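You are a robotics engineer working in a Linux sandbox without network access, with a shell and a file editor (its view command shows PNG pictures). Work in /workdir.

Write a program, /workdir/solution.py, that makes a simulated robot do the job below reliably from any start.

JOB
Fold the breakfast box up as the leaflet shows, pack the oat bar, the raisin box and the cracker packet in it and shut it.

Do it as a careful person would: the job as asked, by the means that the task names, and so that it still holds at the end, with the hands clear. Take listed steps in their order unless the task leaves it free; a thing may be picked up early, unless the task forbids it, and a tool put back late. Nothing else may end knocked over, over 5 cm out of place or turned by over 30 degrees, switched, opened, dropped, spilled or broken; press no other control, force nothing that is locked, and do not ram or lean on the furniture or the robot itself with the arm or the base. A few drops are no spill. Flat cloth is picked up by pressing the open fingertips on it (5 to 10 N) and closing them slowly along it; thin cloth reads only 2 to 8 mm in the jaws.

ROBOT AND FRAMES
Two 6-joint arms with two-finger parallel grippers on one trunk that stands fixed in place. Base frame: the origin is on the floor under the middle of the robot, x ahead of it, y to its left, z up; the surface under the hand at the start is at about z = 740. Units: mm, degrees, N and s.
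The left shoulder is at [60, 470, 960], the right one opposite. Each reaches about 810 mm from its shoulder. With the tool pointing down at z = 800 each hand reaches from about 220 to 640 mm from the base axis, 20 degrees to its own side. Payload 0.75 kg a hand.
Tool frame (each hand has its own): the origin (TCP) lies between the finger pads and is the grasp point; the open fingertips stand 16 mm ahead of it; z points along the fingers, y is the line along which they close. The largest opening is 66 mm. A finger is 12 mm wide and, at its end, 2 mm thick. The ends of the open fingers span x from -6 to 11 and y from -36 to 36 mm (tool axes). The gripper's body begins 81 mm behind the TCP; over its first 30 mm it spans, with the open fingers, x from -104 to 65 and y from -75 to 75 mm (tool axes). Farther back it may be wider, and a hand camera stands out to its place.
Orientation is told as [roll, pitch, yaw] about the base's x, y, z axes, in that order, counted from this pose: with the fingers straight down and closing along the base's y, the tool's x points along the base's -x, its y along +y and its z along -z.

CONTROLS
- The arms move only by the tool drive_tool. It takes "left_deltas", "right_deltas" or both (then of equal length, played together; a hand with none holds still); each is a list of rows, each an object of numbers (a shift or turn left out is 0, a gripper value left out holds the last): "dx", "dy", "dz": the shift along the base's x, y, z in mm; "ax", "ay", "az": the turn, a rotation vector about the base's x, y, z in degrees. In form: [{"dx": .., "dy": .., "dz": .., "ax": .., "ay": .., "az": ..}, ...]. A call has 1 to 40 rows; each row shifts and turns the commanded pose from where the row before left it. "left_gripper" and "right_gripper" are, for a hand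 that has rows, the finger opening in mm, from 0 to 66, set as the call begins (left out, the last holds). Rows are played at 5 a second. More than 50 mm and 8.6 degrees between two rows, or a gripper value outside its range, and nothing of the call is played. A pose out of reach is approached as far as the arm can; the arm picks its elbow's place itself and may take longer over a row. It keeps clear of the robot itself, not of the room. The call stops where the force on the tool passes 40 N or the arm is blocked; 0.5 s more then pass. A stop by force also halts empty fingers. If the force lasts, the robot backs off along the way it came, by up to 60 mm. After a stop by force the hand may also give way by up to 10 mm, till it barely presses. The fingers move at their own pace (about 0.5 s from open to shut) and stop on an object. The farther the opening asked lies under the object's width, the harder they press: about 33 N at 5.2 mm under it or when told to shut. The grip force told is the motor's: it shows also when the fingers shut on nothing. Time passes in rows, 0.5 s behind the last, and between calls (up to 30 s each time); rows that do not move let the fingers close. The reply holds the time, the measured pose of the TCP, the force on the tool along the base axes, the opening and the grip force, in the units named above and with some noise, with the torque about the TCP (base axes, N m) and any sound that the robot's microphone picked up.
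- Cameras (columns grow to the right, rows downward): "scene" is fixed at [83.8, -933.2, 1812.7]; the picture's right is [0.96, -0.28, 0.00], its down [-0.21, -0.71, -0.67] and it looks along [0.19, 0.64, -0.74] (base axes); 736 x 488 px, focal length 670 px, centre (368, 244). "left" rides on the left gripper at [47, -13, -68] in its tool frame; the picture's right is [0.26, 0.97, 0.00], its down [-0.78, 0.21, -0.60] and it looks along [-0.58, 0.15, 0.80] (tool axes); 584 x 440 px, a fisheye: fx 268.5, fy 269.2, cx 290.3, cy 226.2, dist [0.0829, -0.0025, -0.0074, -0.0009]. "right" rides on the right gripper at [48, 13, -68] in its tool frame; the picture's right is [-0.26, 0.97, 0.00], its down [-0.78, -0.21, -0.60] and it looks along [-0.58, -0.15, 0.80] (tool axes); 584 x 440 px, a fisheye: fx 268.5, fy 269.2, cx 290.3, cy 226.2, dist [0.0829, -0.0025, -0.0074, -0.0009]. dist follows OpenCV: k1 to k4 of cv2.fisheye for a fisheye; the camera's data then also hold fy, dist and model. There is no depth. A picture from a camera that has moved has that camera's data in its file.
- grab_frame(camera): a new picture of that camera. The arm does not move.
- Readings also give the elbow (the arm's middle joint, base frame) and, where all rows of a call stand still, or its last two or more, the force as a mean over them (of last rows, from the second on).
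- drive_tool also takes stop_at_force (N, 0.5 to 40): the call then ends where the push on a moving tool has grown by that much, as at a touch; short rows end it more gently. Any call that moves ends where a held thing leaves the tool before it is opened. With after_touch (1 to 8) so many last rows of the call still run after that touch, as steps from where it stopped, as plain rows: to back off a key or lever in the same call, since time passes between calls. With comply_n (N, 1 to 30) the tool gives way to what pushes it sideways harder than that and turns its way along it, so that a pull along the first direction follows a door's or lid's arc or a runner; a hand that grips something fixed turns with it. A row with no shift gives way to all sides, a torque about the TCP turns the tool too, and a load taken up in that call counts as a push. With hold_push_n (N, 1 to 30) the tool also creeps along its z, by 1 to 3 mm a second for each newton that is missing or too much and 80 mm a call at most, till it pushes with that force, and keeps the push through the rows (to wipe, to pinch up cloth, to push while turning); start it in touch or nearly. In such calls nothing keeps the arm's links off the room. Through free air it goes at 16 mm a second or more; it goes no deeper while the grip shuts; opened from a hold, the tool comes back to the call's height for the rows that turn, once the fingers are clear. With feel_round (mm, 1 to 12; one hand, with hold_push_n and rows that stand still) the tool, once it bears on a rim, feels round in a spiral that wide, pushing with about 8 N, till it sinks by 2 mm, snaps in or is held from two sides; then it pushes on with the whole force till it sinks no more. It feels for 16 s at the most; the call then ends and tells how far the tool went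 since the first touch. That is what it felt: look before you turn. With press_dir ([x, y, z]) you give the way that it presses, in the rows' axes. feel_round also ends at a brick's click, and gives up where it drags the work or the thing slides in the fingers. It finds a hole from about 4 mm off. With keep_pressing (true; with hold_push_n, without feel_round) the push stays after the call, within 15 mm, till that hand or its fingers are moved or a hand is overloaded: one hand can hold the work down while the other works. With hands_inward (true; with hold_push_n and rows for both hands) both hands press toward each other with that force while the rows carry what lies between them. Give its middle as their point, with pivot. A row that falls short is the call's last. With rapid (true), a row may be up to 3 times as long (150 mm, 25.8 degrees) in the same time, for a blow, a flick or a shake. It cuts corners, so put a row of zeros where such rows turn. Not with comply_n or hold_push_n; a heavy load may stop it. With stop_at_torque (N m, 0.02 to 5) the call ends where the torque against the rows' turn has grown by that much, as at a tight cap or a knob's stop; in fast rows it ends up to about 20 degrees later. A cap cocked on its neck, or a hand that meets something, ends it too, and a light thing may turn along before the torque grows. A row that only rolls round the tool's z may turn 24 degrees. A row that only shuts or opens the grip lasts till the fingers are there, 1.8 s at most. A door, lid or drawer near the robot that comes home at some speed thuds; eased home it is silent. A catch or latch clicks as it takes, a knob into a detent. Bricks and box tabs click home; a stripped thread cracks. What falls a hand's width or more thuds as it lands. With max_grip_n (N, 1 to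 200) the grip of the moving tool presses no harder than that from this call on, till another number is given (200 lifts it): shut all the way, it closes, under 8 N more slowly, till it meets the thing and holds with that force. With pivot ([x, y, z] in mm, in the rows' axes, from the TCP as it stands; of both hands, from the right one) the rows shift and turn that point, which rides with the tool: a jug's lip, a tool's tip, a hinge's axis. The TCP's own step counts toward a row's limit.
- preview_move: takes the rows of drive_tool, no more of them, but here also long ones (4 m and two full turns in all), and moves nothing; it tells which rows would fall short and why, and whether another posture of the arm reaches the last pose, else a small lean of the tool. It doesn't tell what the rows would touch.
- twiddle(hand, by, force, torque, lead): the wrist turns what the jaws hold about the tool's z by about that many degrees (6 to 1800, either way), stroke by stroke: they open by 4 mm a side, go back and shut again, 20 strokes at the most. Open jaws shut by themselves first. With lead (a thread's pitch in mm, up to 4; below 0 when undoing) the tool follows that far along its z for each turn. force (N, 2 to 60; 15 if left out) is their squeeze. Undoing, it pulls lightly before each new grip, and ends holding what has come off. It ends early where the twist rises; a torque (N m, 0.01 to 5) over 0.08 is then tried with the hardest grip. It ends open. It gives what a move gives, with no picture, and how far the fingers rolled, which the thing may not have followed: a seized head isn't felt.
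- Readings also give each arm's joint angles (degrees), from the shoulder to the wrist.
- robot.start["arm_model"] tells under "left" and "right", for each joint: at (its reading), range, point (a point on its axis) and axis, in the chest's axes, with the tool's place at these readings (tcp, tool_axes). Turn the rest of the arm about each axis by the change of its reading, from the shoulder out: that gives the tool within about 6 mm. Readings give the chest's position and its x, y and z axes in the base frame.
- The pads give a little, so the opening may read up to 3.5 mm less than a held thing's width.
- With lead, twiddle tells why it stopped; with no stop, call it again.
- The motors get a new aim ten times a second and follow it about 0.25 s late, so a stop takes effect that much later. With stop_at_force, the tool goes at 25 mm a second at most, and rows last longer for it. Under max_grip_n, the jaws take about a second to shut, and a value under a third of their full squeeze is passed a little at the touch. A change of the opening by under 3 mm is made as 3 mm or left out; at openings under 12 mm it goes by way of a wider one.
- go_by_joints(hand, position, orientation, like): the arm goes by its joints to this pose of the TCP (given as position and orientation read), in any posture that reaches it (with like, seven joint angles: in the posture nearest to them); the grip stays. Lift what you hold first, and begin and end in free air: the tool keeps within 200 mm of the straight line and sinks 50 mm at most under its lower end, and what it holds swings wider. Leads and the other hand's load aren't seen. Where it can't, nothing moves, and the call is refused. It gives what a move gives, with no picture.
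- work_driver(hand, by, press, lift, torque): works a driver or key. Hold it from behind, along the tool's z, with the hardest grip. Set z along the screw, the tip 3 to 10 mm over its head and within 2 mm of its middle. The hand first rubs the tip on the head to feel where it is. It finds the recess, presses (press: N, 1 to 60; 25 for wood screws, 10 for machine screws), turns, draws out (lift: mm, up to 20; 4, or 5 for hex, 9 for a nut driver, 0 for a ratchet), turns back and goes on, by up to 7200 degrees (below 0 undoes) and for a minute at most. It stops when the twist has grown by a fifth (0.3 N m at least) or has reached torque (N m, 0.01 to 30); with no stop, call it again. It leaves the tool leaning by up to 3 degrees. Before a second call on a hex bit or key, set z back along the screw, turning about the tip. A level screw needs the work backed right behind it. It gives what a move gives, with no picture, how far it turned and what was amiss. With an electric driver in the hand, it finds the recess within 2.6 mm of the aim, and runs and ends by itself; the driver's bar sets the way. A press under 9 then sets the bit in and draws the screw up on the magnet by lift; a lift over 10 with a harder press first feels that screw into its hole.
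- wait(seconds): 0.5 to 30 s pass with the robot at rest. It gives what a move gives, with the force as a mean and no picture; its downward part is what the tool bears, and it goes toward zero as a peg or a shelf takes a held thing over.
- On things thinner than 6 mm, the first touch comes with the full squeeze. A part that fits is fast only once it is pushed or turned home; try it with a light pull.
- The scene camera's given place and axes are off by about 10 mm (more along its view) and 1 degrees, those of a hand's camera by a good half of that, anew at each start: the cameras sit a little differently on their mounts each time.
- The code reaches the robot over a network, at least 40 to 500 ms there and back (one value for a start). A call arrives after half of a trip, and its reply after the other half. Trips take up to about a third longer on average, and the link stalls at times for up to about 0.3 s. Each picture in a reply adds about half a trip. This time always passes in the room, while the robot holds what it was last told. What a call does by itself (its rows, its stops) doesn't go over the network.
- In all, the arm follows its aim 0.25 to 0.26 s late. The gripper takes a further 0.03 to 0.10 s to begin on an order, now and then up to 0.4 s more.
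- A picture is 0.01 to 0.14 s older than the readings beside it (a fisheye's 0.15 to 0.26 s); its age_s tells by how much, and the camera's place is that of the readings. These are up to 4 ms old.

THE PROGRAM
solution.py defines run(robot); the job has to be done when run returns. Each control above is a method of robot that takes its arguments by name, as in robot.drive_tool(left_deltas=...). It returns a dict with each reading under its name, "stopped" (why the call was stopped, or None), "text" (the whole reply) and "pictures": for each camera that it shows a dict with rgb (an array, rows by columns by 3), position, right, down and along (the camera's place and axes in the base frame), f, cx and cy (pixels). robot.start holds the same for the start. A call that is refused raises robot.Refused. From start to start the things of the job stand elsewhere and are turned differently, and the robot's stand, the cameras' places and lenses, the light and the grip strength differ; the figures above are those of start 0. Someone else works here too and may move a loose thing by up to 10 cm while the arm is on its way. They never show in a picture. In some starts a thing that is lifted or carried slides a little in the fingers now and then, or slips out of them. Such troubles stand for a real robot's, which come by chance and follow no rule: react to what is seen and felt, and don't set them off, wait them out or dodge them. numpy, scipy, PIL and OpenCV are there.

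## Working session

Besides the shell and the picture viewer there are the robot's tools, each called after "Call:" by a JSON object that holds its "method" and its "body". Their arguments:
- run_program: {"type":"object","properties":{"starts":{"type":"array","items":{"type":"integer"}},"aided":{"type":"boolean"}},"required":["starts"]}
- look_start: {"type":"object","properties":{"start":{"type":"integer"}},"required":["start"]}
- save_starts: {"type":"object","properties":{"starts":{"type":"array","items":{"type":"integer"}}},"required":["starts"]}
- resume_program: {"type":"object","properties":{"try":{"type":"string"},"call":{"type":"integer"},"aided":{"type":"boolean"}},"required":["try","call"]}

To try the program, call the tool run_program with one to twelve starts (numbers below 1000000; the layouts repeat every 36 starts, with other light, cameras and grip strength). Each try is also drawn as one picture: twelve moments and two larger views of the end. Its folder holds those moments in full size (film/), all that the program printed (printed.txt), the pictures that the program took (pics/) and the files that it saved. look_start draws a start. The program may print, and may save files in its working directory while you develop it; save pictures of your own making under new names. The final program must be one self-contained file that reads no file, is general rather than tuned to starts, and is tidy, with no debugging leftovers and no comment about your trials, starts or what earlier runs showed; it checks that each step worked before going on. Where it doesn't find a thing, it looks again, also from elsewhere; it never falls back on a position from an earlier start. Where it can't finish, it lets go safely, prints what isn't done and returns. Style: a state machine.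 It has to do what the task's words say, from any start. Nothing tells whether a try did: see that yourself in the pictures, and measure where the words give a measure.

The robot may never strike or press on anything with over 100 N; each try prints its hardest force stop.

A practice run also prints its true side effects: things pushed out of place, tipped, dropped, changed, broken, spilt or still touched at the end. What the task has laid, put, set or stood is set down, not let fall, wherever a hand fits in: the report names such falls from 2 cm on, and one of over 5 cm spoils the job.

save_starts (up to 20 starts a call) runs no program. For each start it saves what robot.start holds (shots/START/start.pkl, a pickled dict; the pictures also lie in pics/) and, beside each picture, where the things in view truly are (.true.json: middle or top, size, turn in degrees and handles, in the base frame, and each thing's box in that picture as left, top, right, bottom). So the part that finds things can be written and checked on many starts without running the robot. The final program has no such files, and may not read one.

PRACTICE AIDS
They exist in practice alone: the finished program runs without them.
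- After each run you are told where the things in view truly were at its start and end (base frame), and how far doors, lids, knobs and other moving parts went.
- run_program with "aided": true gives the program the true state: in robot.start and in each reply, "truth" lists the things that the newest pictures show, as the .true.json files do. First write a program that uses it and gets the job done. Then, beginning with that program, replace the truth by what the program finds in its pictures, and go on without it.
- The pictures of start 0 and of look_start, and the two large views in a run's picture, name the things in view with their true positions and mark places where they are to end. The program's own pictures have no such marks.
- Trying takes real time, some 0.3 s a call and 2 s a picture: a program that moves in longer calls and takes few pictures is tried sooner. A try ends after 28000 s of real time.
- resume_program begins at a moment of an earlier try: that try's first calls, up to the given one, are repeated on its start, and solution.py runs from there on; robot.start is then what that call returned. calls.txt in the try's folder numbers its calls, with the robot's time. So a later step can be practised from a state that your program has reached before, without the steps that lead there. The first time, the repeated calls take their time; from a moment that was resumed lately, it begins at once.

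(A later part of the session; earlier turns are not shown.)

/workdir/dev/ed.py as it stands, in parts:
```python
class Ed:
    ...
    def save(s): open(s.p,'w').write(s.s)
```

Call:
{"method": "run_program", "body": {"starts": [26,27,28,29,30,31,32,33,34,35]}}

```text
start 26: the program ran to its end; ended at 1102 s after 583 calls; force stops 0; side effects: none; picture: runs/139_start26/film.png
truly, at the start (base frame, mm): breakfast box middle [449.0, -93.0, 741.0], turned 176.0 degrees; oat bar middle [464.0, 362.0, 750.0], turned 113.0 degrees; breakfast box inside top [449.0, -94.0, 743.0], turned 176.0 degrees; raisin box middle [563.0, 339.0, 749.0], turned 56.0 degrees; cracker packet middle [542.0, 234.0, 750.0], turned 117.0 degrees; breakfast box right side middle [329.0, -84.0, 741.0], turned to 0.0 degrees (shut 90.0, open 0.0); breakfast box right front ear middle [339.0, 44.0, 741.0], turned to -0.0 degrees (shut 90.0, open 0.0); breakfast box front wall middle [459.0, 33.0, 741.0], turned to -0.0 degrees (shut 90.0, open 0.0); breakfast box wall top middle [461.0, 60.0, 741.0], turned to 0.0 degrees (shut 90.0, open 0.0); breakfast box inner wall middle [463.0, 87.0, 741.0], turned to 0.0 degrees (shut 90.0, open 0.0); breakfast box right back ear middle [320.0, -208.0, 741.0], turned to 0.0 degrees (shut 90.0, open 0.0); breakfast box back wall middle [440.0, -218.0, 741.0], turned to -0.0 degrees (shut 90.0, open 0.0); breakfast box left side middle [569.0, -102.0, 741.0], turned to 0.0 degrees (shut 90.0, open 0.0); breakfast box left front ear middle [579.0, 25.0, 741.0], turned to -0.0 degrees (shut 90.0, open 0.0); breakfast box left back ear middle [560.0, -227.0, 741.0], turned to 0.0 degrees (shut 90.0, open 0.0); breakfast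 box right lid wing middle [320.0, -333.0, 741.0], turned to 0.0 degrees (shut 90.0, open 0.0)
truly, at the end (base frame, mm): breakfast box wall top middle [380.0, 281.0, 790.0], turned to 80.3 degrees (shut 90.0, open 0.0); breakfast box front wall middle [380.0, 285.0, 766.0], turned to 89.5 degrees (shut 90.0, open 0.0); breakfast box inner wall middle [380.0, 278.0, 767.0], turned to 98.7 degrees (shut 90.0, open 0.0); breakfast box back wall middle [374.0, 80.0, 766.0], turned to 87.5 degrees (shut 90.0, open 0.0); breakfast box lid middle [377.0, 176.0, 786.0], turned to 94.4 degrees (shut 90.0, open 0.0); breakfast box left side middle [473.0, 180.0, 766.0], turned to 90.7 degrees (shut 90.0, open 0.0); breakfast box right side middle [281.0, 186.0, 766.0], turned to 91.2 degrees (shut 90.0, open 0.0)
truly, parts that move: breakfast box right side turns from 90 (shut) to 0 (open) degrees: 0 at the start, 0 to 160.2 on the way, 91.2 at the end; breakfast box right front ear turns from 90 (shut) to 0 (open) degrees: -0 at the start, -75.3 to 163.9 on the way, 89.6 at the end; breakfast box front wall turns from 90 (shut) to 0 (open) degrees: -0 at the start, -0.2 to 90.6 on the way, 89.5 at the end; breakfast box wall top turns from 90 (shut) to 0 (open) degrees: 0 at the start, -0.1 to 98.2 on the way, 80.3 at the end; breakfast box inner wall turns from 90 (shut) to 0 (open) degrees: 0 at the start, 0 to 111.2 on the way, 98.7 at the end; breakfast box right back ear turns from 90 (shut) to 0 (open) degrees: 0 at the start, -75.3 to 166.5 on the way, 89.5 at the end; breakfast box back wall turns from 90 (shut) to 0 (open) degrees: -0 at the start, -0.5 to 90.5 on the way, 87.5 at the end; breakfast box left side turns from 90 (shut) to 0 (open) degrees: 0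 at the start, 0 to 160.9 on the way, 90.7 at the end
The box is folded, packed and shut.

start 27: the program ran to its end; ended at 1212 s after 624 calls; force stops 0; side effects: none; picture: runs/139_start27/film.png
truly, at the start (base frame, mm): breakfast box middle [390.0, -88.0, 741.0], turned 148.0 degrees; oat bar middle [274.0, 293.0, 750.0], turned -115.0 degrees; breakfast box inside top [389.0, -90.0, 743.0], turned 148.0 degrees; raisin box middle [281.0, 106.0, 749.0], turned 110.0 degrees; cracker packet middle [464.0, 228.0, 750.0], turned 8.0 degrees; breakfast box right front ear middle [354.0, 84.0, 741.0], turned to -0.0 degrees (shut 90.0, open 0.0); breakfast box right side middle [287.0, -25.0, 741.0], turned to 0.0 degrees (shut 90.0, open 0.0); breakfast box right back ear middle [222.0, -131.0, 741.0], turned to 0.0 degrees (shut 90.0, open 0.0); breakfast box inner wall middle [484.0, 65.0, 741.0], turned to 0.0 degrees (shut 90.0, open 0.0); breakfast box wall top middle [470.0, 42.0, 741.0], turned to -0.0 degrees (shut 90.0, open 0.0); breakfast box back wall middle [324.0, -195.0, 741.0], turned to -0.0 degrees (shut 90.0, open 0.0); breakfast box front wall middle [456.0, 19.0, 741.0], turned to -0.0 degrees (shut 90.0, open 0.0); breakfast box right lid wing middle [164.0, -242.0, 741.0], turned to 0.0 degrees (shut 90.0, open 0.0); breakfast box left side middle [492.0, -152.0, 741.0], turned to 0.0 degrees (shut 90.0, open 0.0); breakfast box lid middle [260.0, -298.0, 741.0], turned to 0.0 degrees (shut 90.0, open 0.0); breakfast box left back ear middle [427.0, -258.0, 741.0], turned to 0.0 degrees (shut 90.0, open 0.0)
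truly, at the end (base frame, mm): breakfast box wall top middle [378.0, 267.0, 790.0], turned to 79.7 degrees (shut 90.0, open 0.0); breakfast box front wall middle [378.0, 270.0, 766.0], turned to 89.5 degrees (shut 90.0, open 0.0); breakfast box inner wall middle [378.0, 263.0, 767.0], turned to 99.3 degrees (shut 90.0, open 0.0); breakfast box back wall middle [377.0, 66.0, 766.0], turned to 87.5 degrees (shut 90.0, open 0.0); breakfast box lid middle [377.0, 161.0, 786.0], turned to 94.4 degrees (shut 90.0, open 0.0); breakfast box left side middle [474.0, 167.0, 766.0], turned to 89.7 degrees (shut 90.0, open 0.0); breakfast box right side middle [282.0, 169.0, 766.0], turned to 91.5 degrees (shut 90.0, open 0.0)
truly, parts that move: breakfast box right front ear turns from 90 (shut) to 0 (open) degrees: -0 at the start, -78.9 to 165.4 on the way, 89.6 at the end; breakfast box right side turns from 90 (shut) to 0 (open) degrees: 0 at the start, 0 to 161.4 on the way, 91.5 at the end; breakfast box right back ear turns from 90 (shut) to 0 (open) degrees: 0 at the start, -78.9 to 167.7 on the way, 89.5 at the end; breakfast box inner wall turns from 90 (shut) to 0 (open) degrees: 0 at the start, -0.1 to 111.3 on the way, 99.3 at the end; breakfast box wall top turns from 90 (shut) to 0 (open) degrees: -0 at the start, -0.9 to 99.1 on the way, 79.7 at the end; breakfast box back wall turns from 90 (shut) to 0 (open) degrees: -0 at the start, -0.4 to 90.5 on the way, 87.5 at the end; breakfast box front wall turns from 90 (shut) to 0 (open) degrees: -0 at the start, -0.2 to 90.6 on the way, 89.5 at the end; breakfast box right lid wing turns from 90 (shut) to 0 (open) degrees: 0 at the start, 0 to 172 on the way, 95.9 at the end
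The box is folded, packed and shut.

start 28: the program ran to its end; ended at 1096 s after 649 calls; force stops 0; side effects: none; picture: runs/139_start28/film.png
truly, at the start (base frame, mm): breakfast box middle [443.0, -119.0, 741.0], turned -172.0 degrees; oat bar middle [502.0, 183.0, 750.0], turned -59.0 degrees; breakfast box inside top [443.0, -120.0, 743.0], turned -172.0 degrees; raisin box middle [369.0, 274.0, 749.0], turned -62.0 degrees; cracker packet middle [625.0, 251.0, 750.0], turned -59.0 degrees; breakfast box right front ear middle [306.0, -9.0, 741.0], turned to -0.0 degrees (shut 90.0, open 0.0); breakfast box right side middle [323.0, -135.0, 741.0], turned to 0.0 degrees (shut 90.0, open 0.0); breakfast box front wall middle [426.0, 6.0, 741.0], turned to -0.0 degrees (shut 90.0, open 0.0); breakfast box wall top middle [422.0, 33.0, 741.0], turned to -0.0 degrees (shut 90.0, open 0.0); breakfast box inner wall middle [419.0, 60.0, 741.0], turned to 0.0 degrees (shut 90.0, open 0.0); breakfast box right back ear middle [340.0, -259.0, 741.0], turned to 0.0 degrees (shut 90.0, open 0.0); breakfast box left front ear middle [545.0, 24.0, 741.0], turned to -0.0 degrees (shut 90.0, open 0.0); breakfast box back wall middle [460.0, -243.0, 741.0], turned to -0.0 degrees (shut 90.0, open 0.0); breakfast box left side middle [562.0, -103.0, 741.0], turned to 0.0 degrees (shut 90.0, open 0.0); breakfast box left back ear middle [579.0, -227.0, 741.0], turned to 0.0 degrees (shut 90.0, open 0.0); breakfast box right lid wing middle [366.0, -381.0, 741.0], turned to 0.0 degrees (shut 90.0, open 0.0)
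truly, at the end (base frame, mm): breakfast box wall top middle [369.0, 278.0, 790.0], turned to 79.8 degrees (shut 90.0, open 0.0); breakfast box front wall middle [369.0, 281.0, 766.0], turned to 89.5 degrees (shut 90.0, open 0.0); breakfast box inner wall middle [369.0, 274.0, 767.0], turned to 99.3 degrees (shut 90.0, open 0.0); breakfast box back wall middle [367.0, 77.0, 766.0], turned to 87.5 degrees (shut 90.0, open 0.0); breakfast box lid middle [368.0, 173.0, 786.0], turned to 94.4 degrees (shut 90.0, open 0.0); breakfast box left side middle [465.0, 179.0, 766.0], turned to 90.0 degrees (shut 90.0, open 0.0); breakfast box right side middle [272.0, 180.0, 766.0], turned to 91.4 degrees (shut 90.0, open 0.0)
truly, parts that move: breakfast box right front ear turns from 90 (shut) to 0 (open) degrees: -0 at the start, -78.9 to 164.2 on the way, 89.6 at the end; breakfast box right side turns from 90 (shut) to 0 (open) degrees: 0 at the start, 0 to 161.6 on the way, 91.4 at the end; breakfast box front wall turns from 90 (shut) to 0 (open) degrees: -0 at the start, -0.2 to 90.6 on the way, 89.5 at the end; breakfast box wall top turns from 90 (shut) to 0 (open) degrees: -0 at the start, -0.1 to 98.1 on the way, 79.8 at the end; breakfast box inner wall turns from 90 (shut) to 0 (open) degrees: 0 at the start, 0 to 111.1 on the way, 99.3 at the end; breakfast box right back ear turns from 90 (shut) to 0 (open) degrees: 0 at the start, -78.9 to 166.3 on the way, 89.5 at the end; breakfast box left front ear turns from 90 (shut) to 0 (open) degrees: -0 at the start, -77 to 165.5 on the way, 89.6 at the end; breakfast box back wall turns from 90 (shut) to 0 (open) degrees: -0 at the start, -0.7 to 90.5 on the way, 87.5 at the end
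Setback at packing: the oat bar has been moved
The box is folded, packed and shut.

start 29: the program ran to its end; ended at 1218 s after 639 calls; force stops 0; side effects: none; picture: runs/139_start29/film.png
truly, at the start (base frame, mm): breakfast box middle [395.0, -95.0, 741.0], turned -180.0 degrees; oat bar middle [291.0, 124.0, 750.0], turned 31.0 degrees; breakfast box inside top [395.0, -97.0, 743.0], turned -180.0 degrees; raisin box middle [463.0, 186.0, 749.0], turned -11.0 degrees; cracker packet middle [384.0, 322.0, 750.0], turned -44.0 degrees; breakfast box right side middle [274.0, -96.0, 741.0], turned to 0.0 degrees (shut 90.0, open 0.0); breakfast box inner wall middle [394.0, 85.0, 741.0], turned to 0.0 degrees (shut 90.0, open 0.0); breakfast box right front ear middle [274.0, 32.0, 741.0], turned to -0.0 degrees (shut 90.0, open 0.0); breakfast box wall top middle [395.0, 58.0, 741.0], turned to 0.0 degrees (shut 90.0, open 0.0); breakfast box right back ear middle [275.0, -221.0, 741.0], turned to 0.0 degrees (shut 90.0, open 0.0); breakfast box front wall middle [395.0, 31.0, 741.0], turned to -0.0 degrees (shut 90.0, open 0.0); breakfast box back wall middle [396.0, -221.0, 741.0], turned to -0.0 degrees (shut 90.0, open 0.0); breakfast box left front ear middle [515.0, 33.0, 741.0], turned to -0.0 degrees (shut 90.0, open 0.0); breakfast box left side middle [516.0, -95.0, 741.0], turned to 0.0 degrees (shut 90.0, open 0.0); breakfast box right lid wing middle [285.0, -345.0, 741.0], turned to 0.0 degrees (shut 90.0, open 0.0); breakfast box left back ear middle [516.0, -220.0, 741.0], turned to 0.0 degrees (shut 90.0, open 0.0)
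truly, at the end (base frame, mm): breakfast box wall top middle [379.0, 278.0, 790.0], turned to 80.3 degrees (shut 90.0, open 0.0); breakfast box front wall middle [380.0, 281.0, 766.0], turned to 89.5 degrees (shut 90.0, open 0.0); breakfast box inner wall middle [379.0, 274.0, 767.0], turned to 98.8 degrees (shut 90.0, open 0.0); breakfast box lid flap middle [379.0, 270.0, 763.0], turned to 85.3 degrees (shut 90.0, open 0.0); breakfast box back wall middle [373.0, 77.0, 766.0], turned to 87.5 degrees (shut 90.0, open 0.0); breakfast box lid middle [376.0, 173.0, 786.0], turned to 94.4 degrees (shut 90.0, open 0.0); breakfast box left side middle [472.0, 176.0, 766.0], turned to 90.5 degrees (shut 90.0, open 0.0); breakfast box right side middle [280.0, 183.0, 766.0], turned to 91.4 degrees (shut 90.0, open 0.0)
truly, parts that move: breakfast box right side turns from 90 (shut) to 0 (open) degrees: 0 at the start, 0 to 161 on the way, 91.4 at the end; breakfast box inner wall turns from 90 (shut) to 0 (open) degrees: 0 at the start, 0 to 111.4 on the way, 98.8 at the end; breakfast box right front ear turns from 90 (shut) to 0 (open) degrees: -0 at the start, -78.4 to 163.8 on the way, 89.6 at the end; breakfast box wall top turns from 90 (shut) to 0 (open) degrees: 0 at the start, -0.2 to 98.2 on the way, 80.3 at the end; breakfast box right back ear turns from 90 (shut) to 0 (open) degrees: 0 at the start, -78.4 to 166.5 on the way, 89.5 at the end; breakfast box front wall turns from 90 (shut) to 0 (open) degrees: -0 at the start, -0.2 to 90.6 on the way, 89.5 at the end; breakfast box back wall turns from 90 (shut) to 0 (open) degrees: -0 at the start, -0.4 to 90.5 on the way, 87.5 at the end; breakfast box left front ear turns from 90 (shut) to 0 (open) degrees: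 -0 at the start, -78.8 to 165.5 on the way, 89.6 at the end
The box is folded, packed and shut.

start 30: the program ran to its end; ended at 1113 s after 641 calls; force stops 0; side effects: none; picture: runs/139_start30/film.png
truly, at the start (base frame, mm): breakfast box middle [457.0, -132.0, 741.0], turned 147.0 degrees; oat bar middle [352.0, 88.0, 750.0], turned 55.0 degrees; breakfast box inside top [456.0, -134.0, 743.0], turned 147.0 degrees; raisin box middle [363.0, 288.0, 749.0], turned -142.0 degrees; cracker packet middle [568.0, 272.0, 750.0], turned 91.0 degrees; breakfast box right side middle [355.0, -68.0, 741.0], turned to 0.0 degrees (shut 90.0, open 0.0); breakfast box right back ear middle [288.0, -173.0, 741.0], turned to 0.0 degrees (shut 90.0, open 0.0); breakfast box back wall middle [389.0, -239.0, 741.0], turned to -0.0 degrees (shut 90.0, open 0.0); breakfast box right front ear middle [424.0, 40.0, 741.0], turned to -0.0 degrees (shut 90.0, open 0.0); breakfast box right lid wing middle [229.0, -283.0, 741.0], turned to 0.0 degrees (shut 90.0, open 0.0); breakfast box front wall middle [525.0, -26.0, 741.0], turned to -0.0 degrees (shut 90.0, open 0.0); breakfast box lid middle [325.0, -340.0, 741.0], turned to 0.0 degrees (shut 90.0, open 0.0); breakfast box wall top middle [539.0, -3.0, 741.0], turned to -0.0 degrees (shut 90.0, open 0.0); breakfast box left side middle [559.0, -197.0, 741.0], turned to 0.0 degrees (shut 90.0, open 0.0); breakfast box left back ear middle [491.0, -303.0, 741.0], turned to 0.0 degrees (shut 90.0, open 0.0); breakfast box inner wall middle [554.0, 19.0, 741.0], turned to 0.0 degrees (shut 90.0, open 0.0)
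truly, at the end (base frame, mm): breakfast box inside top [373.0, 169.0, 743.0], turned 179.0 degrees; breakfast box wall top middle [375.0, 269.0, 790.0], turned to 80.8 degrees (shut 90.0, open 0.0); breakfast box front wall middle [375.0, 272.0, 766.0], turned to 89.5 degrees (shut 90.0, open 0.0); breakfast box inner wall middle [375.0, 265.0, 767.0], turned to 98.2 degrees (shut 90.0, open 0.0); breakfast box back wall middle [371.0, 68.0, 766.0], turned to 87.5 degrees (shut 90.0, open 0.0); breakfast box lid flap middle [375.0, 261.0, 763.0], turned to 85.3 degrees (shut 90.0, open 0.0); breakfast box lid middle [373.0, 164.0, 786.0], turned to 94.4 degrees (shut 90.0, open 0.0); breakfast box left side middle [469.0, 169.0, 766.0], turned to 90.5 degrees (shut 90.0, open 0.0); breakfast box right lid wing middle [283.0, 168.0, 767.0], turned to 97.5 degrees (shut 90.0, open 0.0); breakfast box right side middle [277.0, 172.0, 766.0], turned to 91.2 degrees (shut 90.0, open 0.0)
truly, parts that move: breakfast box right side turns from 90 (shut) to 0 (open) degrees: 0 at the start, 0 to 161.4 on the way, 91.2 at the end; breakfast box right back ear turns from 90 (shut) to 0 (open) degrees: 0 at the start, -78.9 to 166.3 on the way, 89.5 at the end; breakfast box back wall turns from 90 (shut) to 0 (open) degrees: -0 at the start, -0.7 to 90.5 on the way, 87.5 at the end; breakfast box right front ear turns from 90 (shut) to 0 (open) degrees: -0 at the start, -78.9 to 165.1 on the way, 89.6 at the end; breakfast box right lid wing turns from 90 (shut) to 0 (open) degrees: 0 at the start, 0 to 172 on the way, 97.5 at the end; breakfast box front wall turns from 90 (shut) to 0 (open) degrees: -0 at the start, -0.2 to 90.6 on the way, 89.5 at the end; breakfast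 box lid turns from 90 (shut) to 0 (open) degrees: 0 at the start, -2 to 94.4 on the way, 94.4 at the end; breakfast box wall top turns from 90 (shut) to 0 (open) degrees: -0 at the start, -0.2 to 104.6 on the way, 80.8 at the end
The box is folded, packed and shut.

start 31: the program ran to its end; ended at 1169 s after 655 calls; force stops 0; side effects: none; picture: runs/139_start31/film.png
truly, at the start (base frame, mm): breakfast box middle [455.0, -162.0, 741.0], turned -167.0 degrees; oat bar middle [320.0, 178.0, 750.0], turned -21.0 degrees; breakfast box inside top [455.0, -163.0, 743.0], turned -167.0 degrees; raisin box middle [299.0, 335.0, 749.0], turned -177.0 degrees; cracker packet middle [494.0, 160.0, 750.0], turned -49.0 degrees; breakfast box right front ear middle [308.0, -66.0, 741.0], turned to -0.0 degrees (shut 90.0, open 0.0); breakfast box front wall middle [426.0, -39.0, 741.0], turned to -0.0 degrees (shut 90.0, open 0.0); breakfast box wall top middle [419.0, -13.0, 741.0], turned to 0.0 degrees (shut 90.0, open 0.0); breakfast box right side middle [338.0, -190.0, 741.0], turned to 0.0 degrees (shut 90.0, open 0.0); breakfast box inner wall middle [413.0, 14.0, 741.0], turned to 0.0 degrees (shut 90.0, open 0.0); breakfast box left front ear middle [542.0, -10.0, 741.0], turned to -0.0 degrees (shut 90.0, open 0.0); breakfast box right back ear middle [367.0, -311.0, 741.0], turned to 0.0 degrees (shut 90.0, open 0.0); breakfast box left side middle [572.0, -133.0, 741.0], turned to 0.0 degrees (shut 90.0, open 0.0); breakfast box back wall middle [484.0, -284.0, 741.0], turned to -0.0 degrees (shut 90.0, open 0.0); breakfast box left back ear middle [601.0, -255.0, 741.0], turned to 0.0 degrees (shut 90.0, open 0.0); breakfast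 box right lid wing middle [405.0, -430.0, 741.0], turned to 0.0 degrees (shut 90.0, open 0.0)
truly, at the end (base frame, mm): breakfast box wall top middle [385.0, 265.0, 790.0], turned to 79.7 degrees (shut 90.0, open 0.0); breakfast box front wall middle [386.0, 269.0, 766.0], turned to 89.5 degrees (shut 90.0, open 0.0); breakfast box inner wall middle [385.0, 261.0, 767.0], turned to 99.3 degrees (shut 90.0, open 0.0); breakfast box back wall middle [378.0, 64.0, 766.0], turned to 87.5 degrees (shut 90.0, open 0.0); breakfast box lid middle [382.0, 160.0, 786.0], turned to 94.4 degrees (shut 90.0, open 0.0); breakfast box left side middle [478.0, 163.0, 766.0], turned to 90.0 degrees (shut 90.0, open 0.0); breakfast box right side middle [286.0, 170.0, 766.0], turned to 91.5 degrees (shut 90.0, open 0.0); leaflet middle [741.0, -195.0, 873.0], turned -83.0 degrees
truly, parts that move: breakfast box right front ear turns from 90 (shut) to 0 (open) degrees: -0 at the start, -78.8 to 164.7 on the way, 89.6 at the end; breakfast box front wall turns from 90 (shut) to 0 (open) degrees: -0 at the start, -0.2 to 90.5 on the way, 89.5 at the end; breakfast box wall top turns from 90 (shut) to 0 (open) degrees: 0 at the start, -1.1 to 98 on the way, 79.7 at the end; breakfast box right side turns from 90 (shut) to 0 (open) degrees: 0 at the start, 0 to 161.3 on the way, 91.5 at the end; breakfast box inner wall turns from 90 (shut) to 0 (open) degrees: 0 at the start, 0 to 110.8 on the way, 99.3 at the end; breakfast box left front ear turns from 90 (shut) to 0 (open) degrees: -0 at the start, -78.2 to 164.4 on the way, 89.6 at the end; breakfast box right back ear turns from 90 (shut) to 0 (open) degrees: 0 at the start, -78.9 to 166.8 on the way, 89.5 at the end; breakfast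 box left side turns from 90 (shut) to 0 (open) degrees: 0 at the start, 0 to 161 on the way, 90 at the end
The box is folded, packed and shut.

start 32: the program ran to its end; ended at 1083 s after 639 calls; force stops 0; side effects: none; picture: runs/139_start32/film.png
truly, at the start (base frame, mm): breakfast box middle [380.0, -128.0, 741.0], turned -161.0 degrees; oat bar middle [264.0, 223.0, 750.0], turned -40.0 degrees; breakfast box inside top [380.0, -129.0, 743.0], turned -161.0 degrees; raisin box middle [550.0, 164.0, 749.0], turned -2.0 degrees; cracker packet middle [399.0, 159.0, 750.0], turned 169.0 degrees; breakfast box inner wall middle [322.0, 43.0, 741.0], turned to 0.0 degrees (shut 90.0, open 0.0); breakfast box wall top middle [331.0, 18.0, 741.0], turned to 0.0 degrees (shut 90.0, open 0.0); breakfast box left front ear middle [453.0, 32.0, 741.0], turned to -0.0 degrees (shut 90.0, open 0.0); breakfast box right side middle [265.0, -166.0, 741.0], turned to 0.0 degrees (shut 90.0, open 0.0); breakfast box front wall middle [339.0, -8.0, 741.0], turned to -0.0 degrees (shut 90.0, open 0.0); breakfast box right front ear middle [225.0, -46.0, 741.0], turned to -0.0 degrees (shut 90.0, open 0.0); breakfast box back wall middle [420.0, -247.0, 741.0], turned to -0.0 degrees (shut 90.0, open 0.0); breakfast box right back ear middle [306.0, -285.0, 741.0], turned to 0.0 degrees (shut 90.0, open 0.0); breakfast box left side middle [494.0, -89.0, 741.0], turned to 0.0 degrees (shut 90.0, open 0.0); breakfast box left back ear middle [534.0, -207.0, 741.0], turned to 0.0 degrees (shut 90.0, open 0.0); breakfast box lid middle [459.0, -361.0, 741.0], turned to 0.0 degrees (shut 90.0, open 0.0)
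truly, at the end (base frame, mm): breakfast box wall top middle [383.0, 266.0, 790.0], turned to 79.8 degrees (shut 90.0, open 0.0); breakfast box front wall middle [384.0, 269.0, 766.0], turned to 89.5 degrees (shut 90.0, open 0.0); breakfast box inner wall middle [383.0, 262.0, 767.0], turned to 99.2 degrees (shut 90.0, open 0.0); breakfast box back wall middle [375.0, 65.0, 766.0], turned to 87.6 degrees (shut 90.0, open 0.0); breakfast box lid middle [379.0, 160.0, 786.0], turned to 94.4 degrees (shut 90.0, open 0.0); breakfast box left side middle [476.0, 163.0, 766.0], turned to 90.1 degrees (shut 90.0, open 0.0); breakfast box right side middle [283.0, 171.0, 766.0], turned to 91.2 degrees (shut 90.0, open 0.0); leaflet middle [756.0, -127.0, 873.0], turned -85.0 degrees
truly, parts that move: breakfast box inner wall turns from 90 (shut) to 0 (open) degrees: 0 at the start, 0 to 112.1 on the way, 99.2 at the end; breakfast box wall top turns from 90 (shut) to 0 (open) degrees: 0 at the start, -0.3 to 102.3 on the way, 79.8 at the end; breakfast box left front ear turns from 90 (shut) to 0 (open) degrees: -0 at the start, -77.8 to 165.3 on the way, 89.6 at the end; breakfast box right side turns from 90 (shut) to 0 (open) degrees: 0 at the start, 0 to 161.6 on the way, 91.2 at the end; breakfast box front wall turns from 90 (shut) to 0 (open) degrees: -0 at the start, -0.2 to 90.6 on the way, 89.5 at the end; breakfast box right front ear turns from 90 (shut) to 0 (open) degrees: -0 at the start, -78.8 to 164.2 on the way, 89.6 at the end; breakfast box back wall turns from 90 (shut) to 0 (open) degrees: -0 at the start, -0.9 to 90.5 on the way, 87.6 at the end; breakfast box right back ear turns from 90 (shut) to 0 (open) degrees: 0 at the start, -78.9 to 166.1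 on the way, 89.5 at the end
Setback at moving the packets aside: the oat bar has been moved
The box is folded, packed and shut.

start 33: the program ran to its end; ended at 1103 s after 607 calls; force stops 0; side effects: none; picture: runs/139_start33/film.png
truly, at the start (base frame, mm): breakfast box middle [448.0, -196.0, 741.0], turned 171.0 degrees; oat bar middle [448.0, 234.0, 750.0], turned 109.0 degrees; breakfast box inside top [448.0, -198.0, 743.0], turned 171.0 degrees; raisin box middle [318.0, 151.0, 749.0], turned 65.0 degrees; cracker packet middle [554.0, 139.0, 750.0], turned 18.0 degrees; breakfast box right side middle [329.0, -177.0, 741.0], turned to 0.0 degrees (shut 90.0, open 0.0); breakfast box right front ear middle [350.0, -51.0, 741.0], turned to -0.0 degrees (shut 90.0, open 0.0); breakfast box front wall middle [468.0, -72.0, 741.0], turned to -0.0 degrees (shut 90.0, open 0.0); breakfast box right back ear middle [309.0, -300.0, 741.0], turned to 0.0 degrees (shut 90.0, open 0.0); breakfast box back wall middle [428.0, -320.0, 741.0], turned to -0.0 degrees (shut 90.0, open 0.0); breakfast box wall top middle [473.0, -45.0, 741.0], turned to -0.0 degrees (shut 90.0, open 0.0); breakfast box inner wall middle [477.0, -18.0, 741.0], turned to 0.0 degrees (shut 90.0, open 0.0); breakfast box left side middle [567.0, -216.0, 741.0], turned to 0.0 degrees (shut 90.0, open 0.0); breakfast box left front ear middle [587.0, -90.0, 741.0], turned to -0.0 degrees (shut 90.0, open 0.0); breakfast box left back ear middle [547.0, -339.0, 741.0], turned to 0.0 degrees (shut 90.0, open 0.0); breakfast box right lid wing middle [298.0, -424.0, 741.0], turned to 0.0 degrees (shut 90.0, open 0.0)
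truly, at the end (base frame, mm): breakfast box wall top middle [387.0, 270.0, 790.0], turned to 80.4 degrees (shut 90.0, open 0.0); breakfast box front wall middle [388.0, 273.0, 766.0], turned to 89.5 degrees (shut 90.0, open 0.0); breakfast box inner wall middle [387.0, 266.0, 767.0], turned to 98.7 degrees (shut 90.0, open 0.0); breakfast box back wall middle [383.0, 69.0, 766.0], turned to 87.5 degrees (shut 90.0, open 0.0); breakfast box lid middle [385.0, 164.0, 786.0], turned to 94.4 degrees (shut 90.0, open 0.0); breakfast box left side middle [482.0, 169.0, 766.0], turned to 89.8 degrees (shut 90.0, open 0.0); breakfast box right lid wing middle [295.0, 169.0, 767.0], turned to 96.3 degrees (shut 90.0, open 0.0); breakfast box right side middle [289.0, 173.0, 766.0], turned to 90.1 degrees (shut 90.0, open 0.0)
truly, parts that move: breakfast box right side turns from 90 (shut) to 0 (open) degrees: 0 at the start, 0 to 161.1 on the way, 90.1 at the end; breakfast box right front ear turns from 90 (shut) to 0 (open) degrees: -0 at the start, -78.8 to 164.3 on the way, 89.6 at the end; breakfast box front wall turns from 90 (shut) to 0 (open) degrees: -0 at the start, -0.2 to 90.6 on the way, 89.5 at the end; breakfast box right back ear turns from 90 (shut) to 0 (open) degrees: 0 at the start, -78.7 to 167.3 on the way, 89.4 at the end; breakfast box back wall turns from 90 (shut) to 0 (open) degrees: -0 at the start, -0.9 to 90.5 on the way, 87.5 at the end; breakfast box wall top turns from 90 (shut) to 0 (open) degrees: -0 at the start, -0.5 to 98.2 on the way, 80.4 at the end; breakfast box inner wall turns from 90 (shut) to 0 (open) degrees: 0 at the start, -0.1 to 109.8 on the way, 98.7 at the end; breakfast box left side turns from 90 (shut) to 0 (open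) degrees: 0 at the start, 0 to 160.8 on the way, 89.8 at the end
The box is folded, packed and shut.

start 34: the program ran to its end; ended at 1062 s after 586 calls; force stops 0; side effects: none; picture: runs/139_start34/film.png
truly, at the start (base frame, mm): breakfast box middle [281.0, -136.0, 741.0], turned 171.0 degrees; oat bar middle [257.0, 171.0, 750.0], turned 78.0 degrees; breakfast box inside top [281.0, -137.0, 743.0], turned 171.0 degrees; raisin box middle [338.0, 131.0, 749.0], turned 0.0 degrees; cracker packet middle [438.0, 197.0, 750.0], turned -21.0 degrees; breakfast box front wall middle [300.0, -11.0, 741.0], turned to -0.0 degrees (shut 90.0, open 0.0); breakfast box left front ear middle [420.0, -28.0, 741.0], turned to -0.0 degrees (shut 90.0, open 0.0); breakfast box wall top middle [304.0, 16.0, 741.0], turned to -0.0 degrees (shut 90.0, open 0.0); breakfast box left side middle [400.0, -154.0, 741.0], turned to 0.0 degrees (shut 90.0, open 0.0); breakfast box inner wall middle [308.0, 42.0, 741.0], turned to 0.0 degrees (shut 90.0, open 0.0); breakfast box right front ear middle [181.0, 9.0, 741.0], turned to -0.0 degrees (shut 90.0, open 0.0); breakfast box right side middle [162.0, -117.0, 741.0], turned to 0.0 degrees (shut 90.0, open 0.0); breakfast box back wall middle [262.0, -260.0, 741.0], turned to -0.0 degrees (shut 90.0, open 0.0); breakfast box left back ear middle [381.0, -278.0, 741.0], turned to 0.0 degrees (shut 90.0, open 0.0); leaflet middle [705.0, -126.0, 873.0], turned -89.0 degrees; breakfast box lid middle [244.0, -379.0, 741.0], turned to 0.0 degrees (shut 90.0, open 0.0)
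truly, at the end (base frame, mm): breakfast box inside top [378.0, 174.0, 743.0], turned 177.0 degrees; breakfast box wall top middle [384.0, 274.0, 790.0], turned to 80.6 degrees (shut 90.0, open 0.0); breakfast box front wall middle [384.0, 277.0, 766.0], turned to 89.5 degrees (shut 90.0, open 0.0); breakfast box inner wall middle [384.0, 270.0, 767.0], turned to 98.4 degrees (shut 90.0, open 0.0); breakfast box lid flap middle [383.0, 266.0, 763.0], turned to 85.3 degrees (shut 90.0, open 0.0); breakfast box back wall middle [373.0, 73.0, 766.0], turned to 87.5 degrees (shut 90.0, open 0.0); breakfast box lid middle [378.0, 169.0, 786.0], turned to 94.4 degrees (shut 90.0, open 0.0); breakfast box left side middle [475.0, 170.0, 766.0], turned to 90.4 degrees (shut 90.0, open 0.0); breakfast box right lid wing middle [288.0, 176.0, 767.0], turned to 96.3 degrees (shut 90.0, open 0.0); breakfast box right side middle [282.0, 181.0, 766.0], turned to 90.9 degrees (shut 90.0, open 0.0); leaflet middle [705.0, -126.0, 873.0], turned -89.0 degrees
truly, parts that move: breakfast box front wall turns from 90 (shut) to 0 (open) degrees: -0 at the start, -0.2 to 90.6 on the way, 89.5 at the end; breakfast box left front ear turns from 90 (shut) to 0 (open) degrees: -0 at the start, -78.7 to 164.2 on the way, 89.6 at the end; breakfast box wall top turns from 90 (shut) to 0 (open) degrees: -0 at the start, -0.6 to 102.6 on the way, 80.6 at the end; breakfast box left side turns from 90 (shut) to 0 (open) degrees: 0 at the start, 0 to 161.1 on the way, 90.4 at the end; breakfast box inner wall turns from 90 (shut) to 0 (open) degrees: 0 at the start, -0.2 to 111.3 on the way, 98.4 at the end; breakfast box right front ear turns from 90 (shut) to 0 (open) degrees: -0 at the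 start, -78.9 to 164.2 on the way, 89.6 at the end; breakfast box right side turns from 90 (shut) to 0 (open) degrees: 0 at the start, 0 to 161.4 on the way, 90.9 at the end; breakfast box back wall turns from 90 (shut) to 0 (open) degrees: -0 at the start, -0.7 to 90.5 on the way, 87.5 at the end
The box is folded, packed and shut.

start 35: the program ran to its end; ended at 1061 s after 620 calls; force stops 0; side effects: none; picture: runs/139_start35/film.png
truly, at the start (base frame, mm): breakfast box middle [325.0, -91.0, 741.0], turned -179.0 degrees; oat bar middle [325.0, 247.0, 750.0], turned -125.0 degrees; breakfast box inside top [325.0, -93.0, 743.0], turned -179.0 degrees; raisin box middle [523.0, 139.0, 749.0], turned 0.0 degrees; cracker packet middle [543.0, 261.0, 750.0], turned 87.0 degrees; breakfast box inner wall middle [323.0, 89.0, 741.0], turned to 0.0 degrees (shut 90.0, open 0.0); breakfast box left front ear middle [444.0, 38.0, 741.0], turned to -0.0 degrees (shut 90.0, open 0.0); breakfast box wall top middle [323.0, 62.0, 741.0], turned to 0.0 degrees (shut 90.0, open 0.0); breakfast box front wall middle [324.0, 35.0, 741.0], turned to -0.0 degrees (shut 90.0, open 0.0); breakfast box right side middle [204.0, -92.0, 741.0], turned to 0.0 degrees (shut 90.0, open 0.0); breakfast box right front ear middle [203.0, 35.0, 741.0], turned to -0.0 degrees (shut 90.0, open 0.0); breakfast box left side middle [446.0, -90.0, 741.0], turned to 0.0 degrees (shut 90.0, open 0.0); breakfast box back wall middle [326.0, -217.0, 741.0], turned to -0.0 degrees (shut 90.0, open 0.0); breakfast box right back ear middle [206.0, -217.0, 741.0], turned to 0.0 degrees (shut 90.0, open 0.0); breakfast box left back ear middle [447.0, -215.0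, 741.0], turned to 0.0 degrees (shut 90.0, open 0.0); breakfast box lid middle [327.0, -337.0, 741.0], turned to 0.0 degrees (shut 90.0, open 0.0)
truly, at the end (base frame, mm): breakfast box wall top middle [381.0, 275.0, 790.0], turned to 80.3 degrees (shut 90.0, open 0.0); breakfast box front wall middle [382.0, 279.0, 766.0], turned to 89.5 degrees (shut 90.0, open 0.0); breakfast box inner wall middle [381.0, 271.0, 767.0], turned to 98.7 degrees (shut 90.0, open 0.0); breakfast box back wall middle [369.0, 74.0, 766.0], turned to 87.5 degrees (shut 90.0, open 0.0); breakfast box lid middle [375.0, 170.0, 786.0], turned to 94.4 degrees (shut 90.0, open 0.0); breakfast box left side middle [472.0, 171.0, 766.0], turned to 90.1 degrees (shut 90.0, open 0.0); breakfast box right side middle [279.0, 183.0, 766.0], turned to 90.7 degrees (shut 90.0, open 0.0); leaflet middle [750.0, -140.0, 873.0], turned -99.0 degrees
truly, parts that move: breakfast box inner wall turns from 90 (shut) to 0 (open) degrees: 0 at the start, 0 to 111.1 on the way, 98.7 at the end; breakfast box left front ear turns from 90 (shut) to 0 (open) degrees: -0 at the start, -78.6 to 165.4 on the way, 89.6 at the end; breakfast box wall top turns from 90 (shut) to 0 (open) degrees: 0 at the start, -0.3 to 103.5 on the way, 80.3 at the end; breakfast box front wall turns from 90 (shut) to 0 (open) degrees: -0 at the start, -0.2 to 90.6 on the way, 89.5 at the end; breakfast box right side turns from 90 (shut) to 0 (open) degrees: 0 at the start, 0 to 161.5 on the way, 90.7 at the end; breakfast box right front ear turns from 90 (shut) to 0 (open) degrees: -0 at the start, -78.8 to 165.3 on the way, 89.6 at the end; breakfast box left side turns from 90 (shut) to 0 (open) degrees: 0 at the start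, 0 to 161.1 on the way, 90.1 at the end; breakfast box back wall turns from 90 (shut) to 0 (open) degrees: -0 at the start, -0.3 to 90.5 on the way, 87.5 at the end
The box is folded, packed and shut.
```

```bash
cd /workdir; ls runs/139_start26/pics | tail -14; tail -45 runs/139_start26/calls.txt | grep grab
```

```text
602_left.json
602_left.png
611_left.json
611_left.png
614_left.json
614_left.png
615_right.json
615_right.png
617_left.json
617_left.png
637_left.json
637_left.png
638_right.json
638_right.png
540 1023.8 s grab_frame
541 1024.2 s grab_frame
543 1029.3 s grab_frame
546 1032.5 s grab_frame
548 1034.3 s grab_frame
557 1050.7 s grab_frame
559 1055.8 s grab_frame
560 1056.2 s grab_frame
562 1061.3 s grab_frame
582 1101.3 s grab_frame
583 1101.8 s grab_frame
```

```bash
cd /workdir; python3 - <<'P'
import glob,re
from PIL import Image, ImageDraw
tiles=[]
for s in range(26,36):
    L=sorted(glob.glob(f'runs/139_start{s}/pics/*_left.png'))
    ims=[Image.open(L[k]).convert('RGB') for k in (-3,-1)]
    for im,k in zip(ims,(-3,-1)):
        im=im.crop((90,20,510,340)).resize((336,256)); ImageDraw.Draw(im).text((4,4),f'{s} {L[k].split("/")[-1]}',fill=(255,0,0)); tiles.append(im)
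W=4; M=Image.new('RGB',(336*W,256*5))
for i,t in enumerate(tiles): M.paste(t,(336*(i%W),256*(i//W)))
M.save('pics/final_check.png')
P
```

```text
(no output)
```

View /workdir/pics/final_check.png

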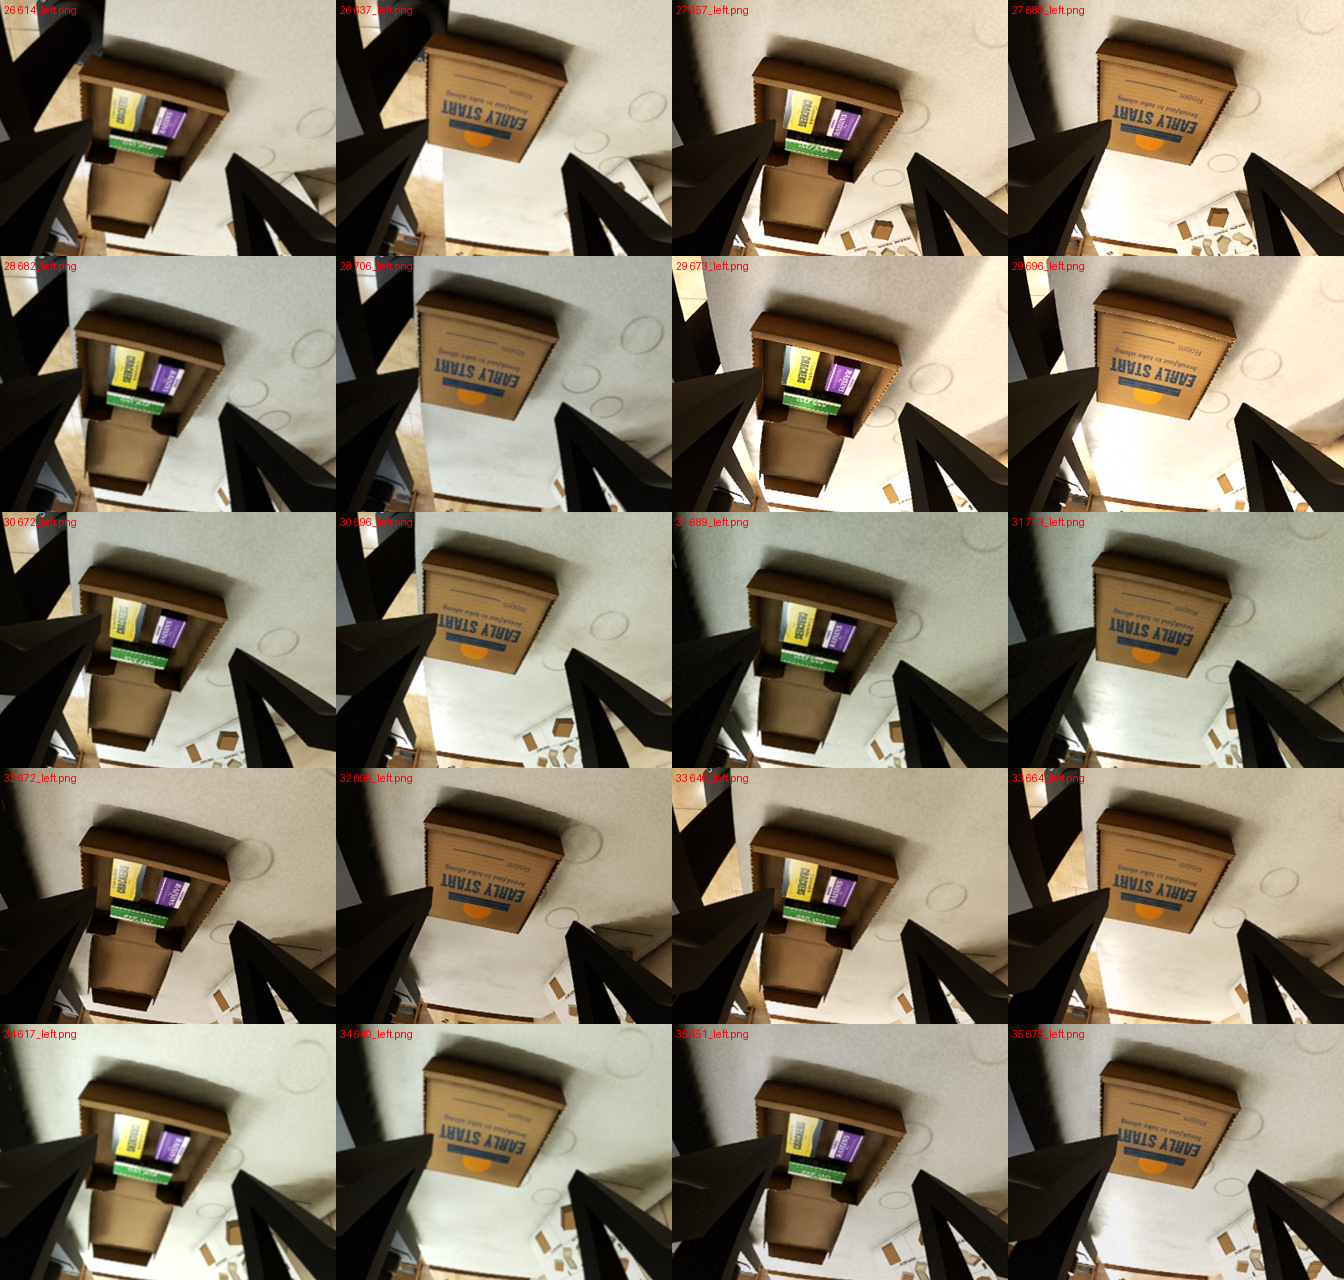

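```bash
cd /workdir; cat runs/139_start26/pics/614_left.json | head -c 600; echo; ls runs/139_start26; python3 - <<'P'
import glob,json,re
import numpy as np
for s in range(26,36):
    d=f'runs/139_start{s}'
    calls=[l.split() for l in open(d+'/calls.txt') if l[0].isdigit()]
    grabs=[i for i,c in enumerate(calls) if c[3]=='grab_frame']
    pics=sorted(glob.glob(d+'/pics/*.json'),key=lambda f:int(f.split('/')[-1].split('_')[0]))
    print(s,len(grabs),len(pics),[p.split('/')[-1][:-5] for p in pics[:6]],[calls[g][0] for g in grabs[:4]])
P
```

```text
{"position": [373.4, 426.1, 1006.9], "right": [0.9791, 0.1857, -0.0826], "down": [0.1767, -0.5766, 0.7977], "along": [0.1005, -0.7956, -0.5974], "f": 268.5, "cx": 290.3, "cy": 226.2, "fy": 269.2, "dist": [0.0829, -0.0025, -0.0074, -0.0009], "model": "fisheye", "age_s": 0.174}
calls.txt
film
film.png
pics
printed.txt
solution.py
26 129 132 ['000_left', '000_scene', '000_right', '002_right', '003_left', '007_right'] ['2', '3', '5', '6']
27 140 143 ['000_left', '000_scene', '000_right', '002_right', '004_left', '007_right'] ['2', '3', '5', '6']
28 147 150 ['000_left', '000_scene', '000_right', '002_right', '003_left', '006_right'] ['2', '3', '5', '6']
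29 146 149 ['000_left', '000_scene', '000_right', '002_right', '004_left', '007_right'] ['2', '3', '5', '6']
30 145 148 ['000_left', '000_scene', '000_right', '003_right', '004_left', '007_right'] ['2', '3', '5', '6']
31 145 148 ['000_left', '000_scene', '000_right', '002_right', '003_left', '007_right'] ['2', '3', '5', '6']
32 144 147 ['000_left', '000_scene', '000_right', '002_right', '003_left', '007_right'] ['2', '3', '5', '6']
33 134 137 ['000_left', '000_scene', '000_right', '003_right', '004_left', '007_right'] ['2', '3', '5', '6']
34 128 131 ['000_left', '000_scene', '000_right', '003_right', '004_left', '007_right'] ['2', '3', '5', '6']
35 140 143 ['000_left', '000_scene', '000_right', '002_right', '003_left', '006_right'] ['2', '3', '5', '6']
```

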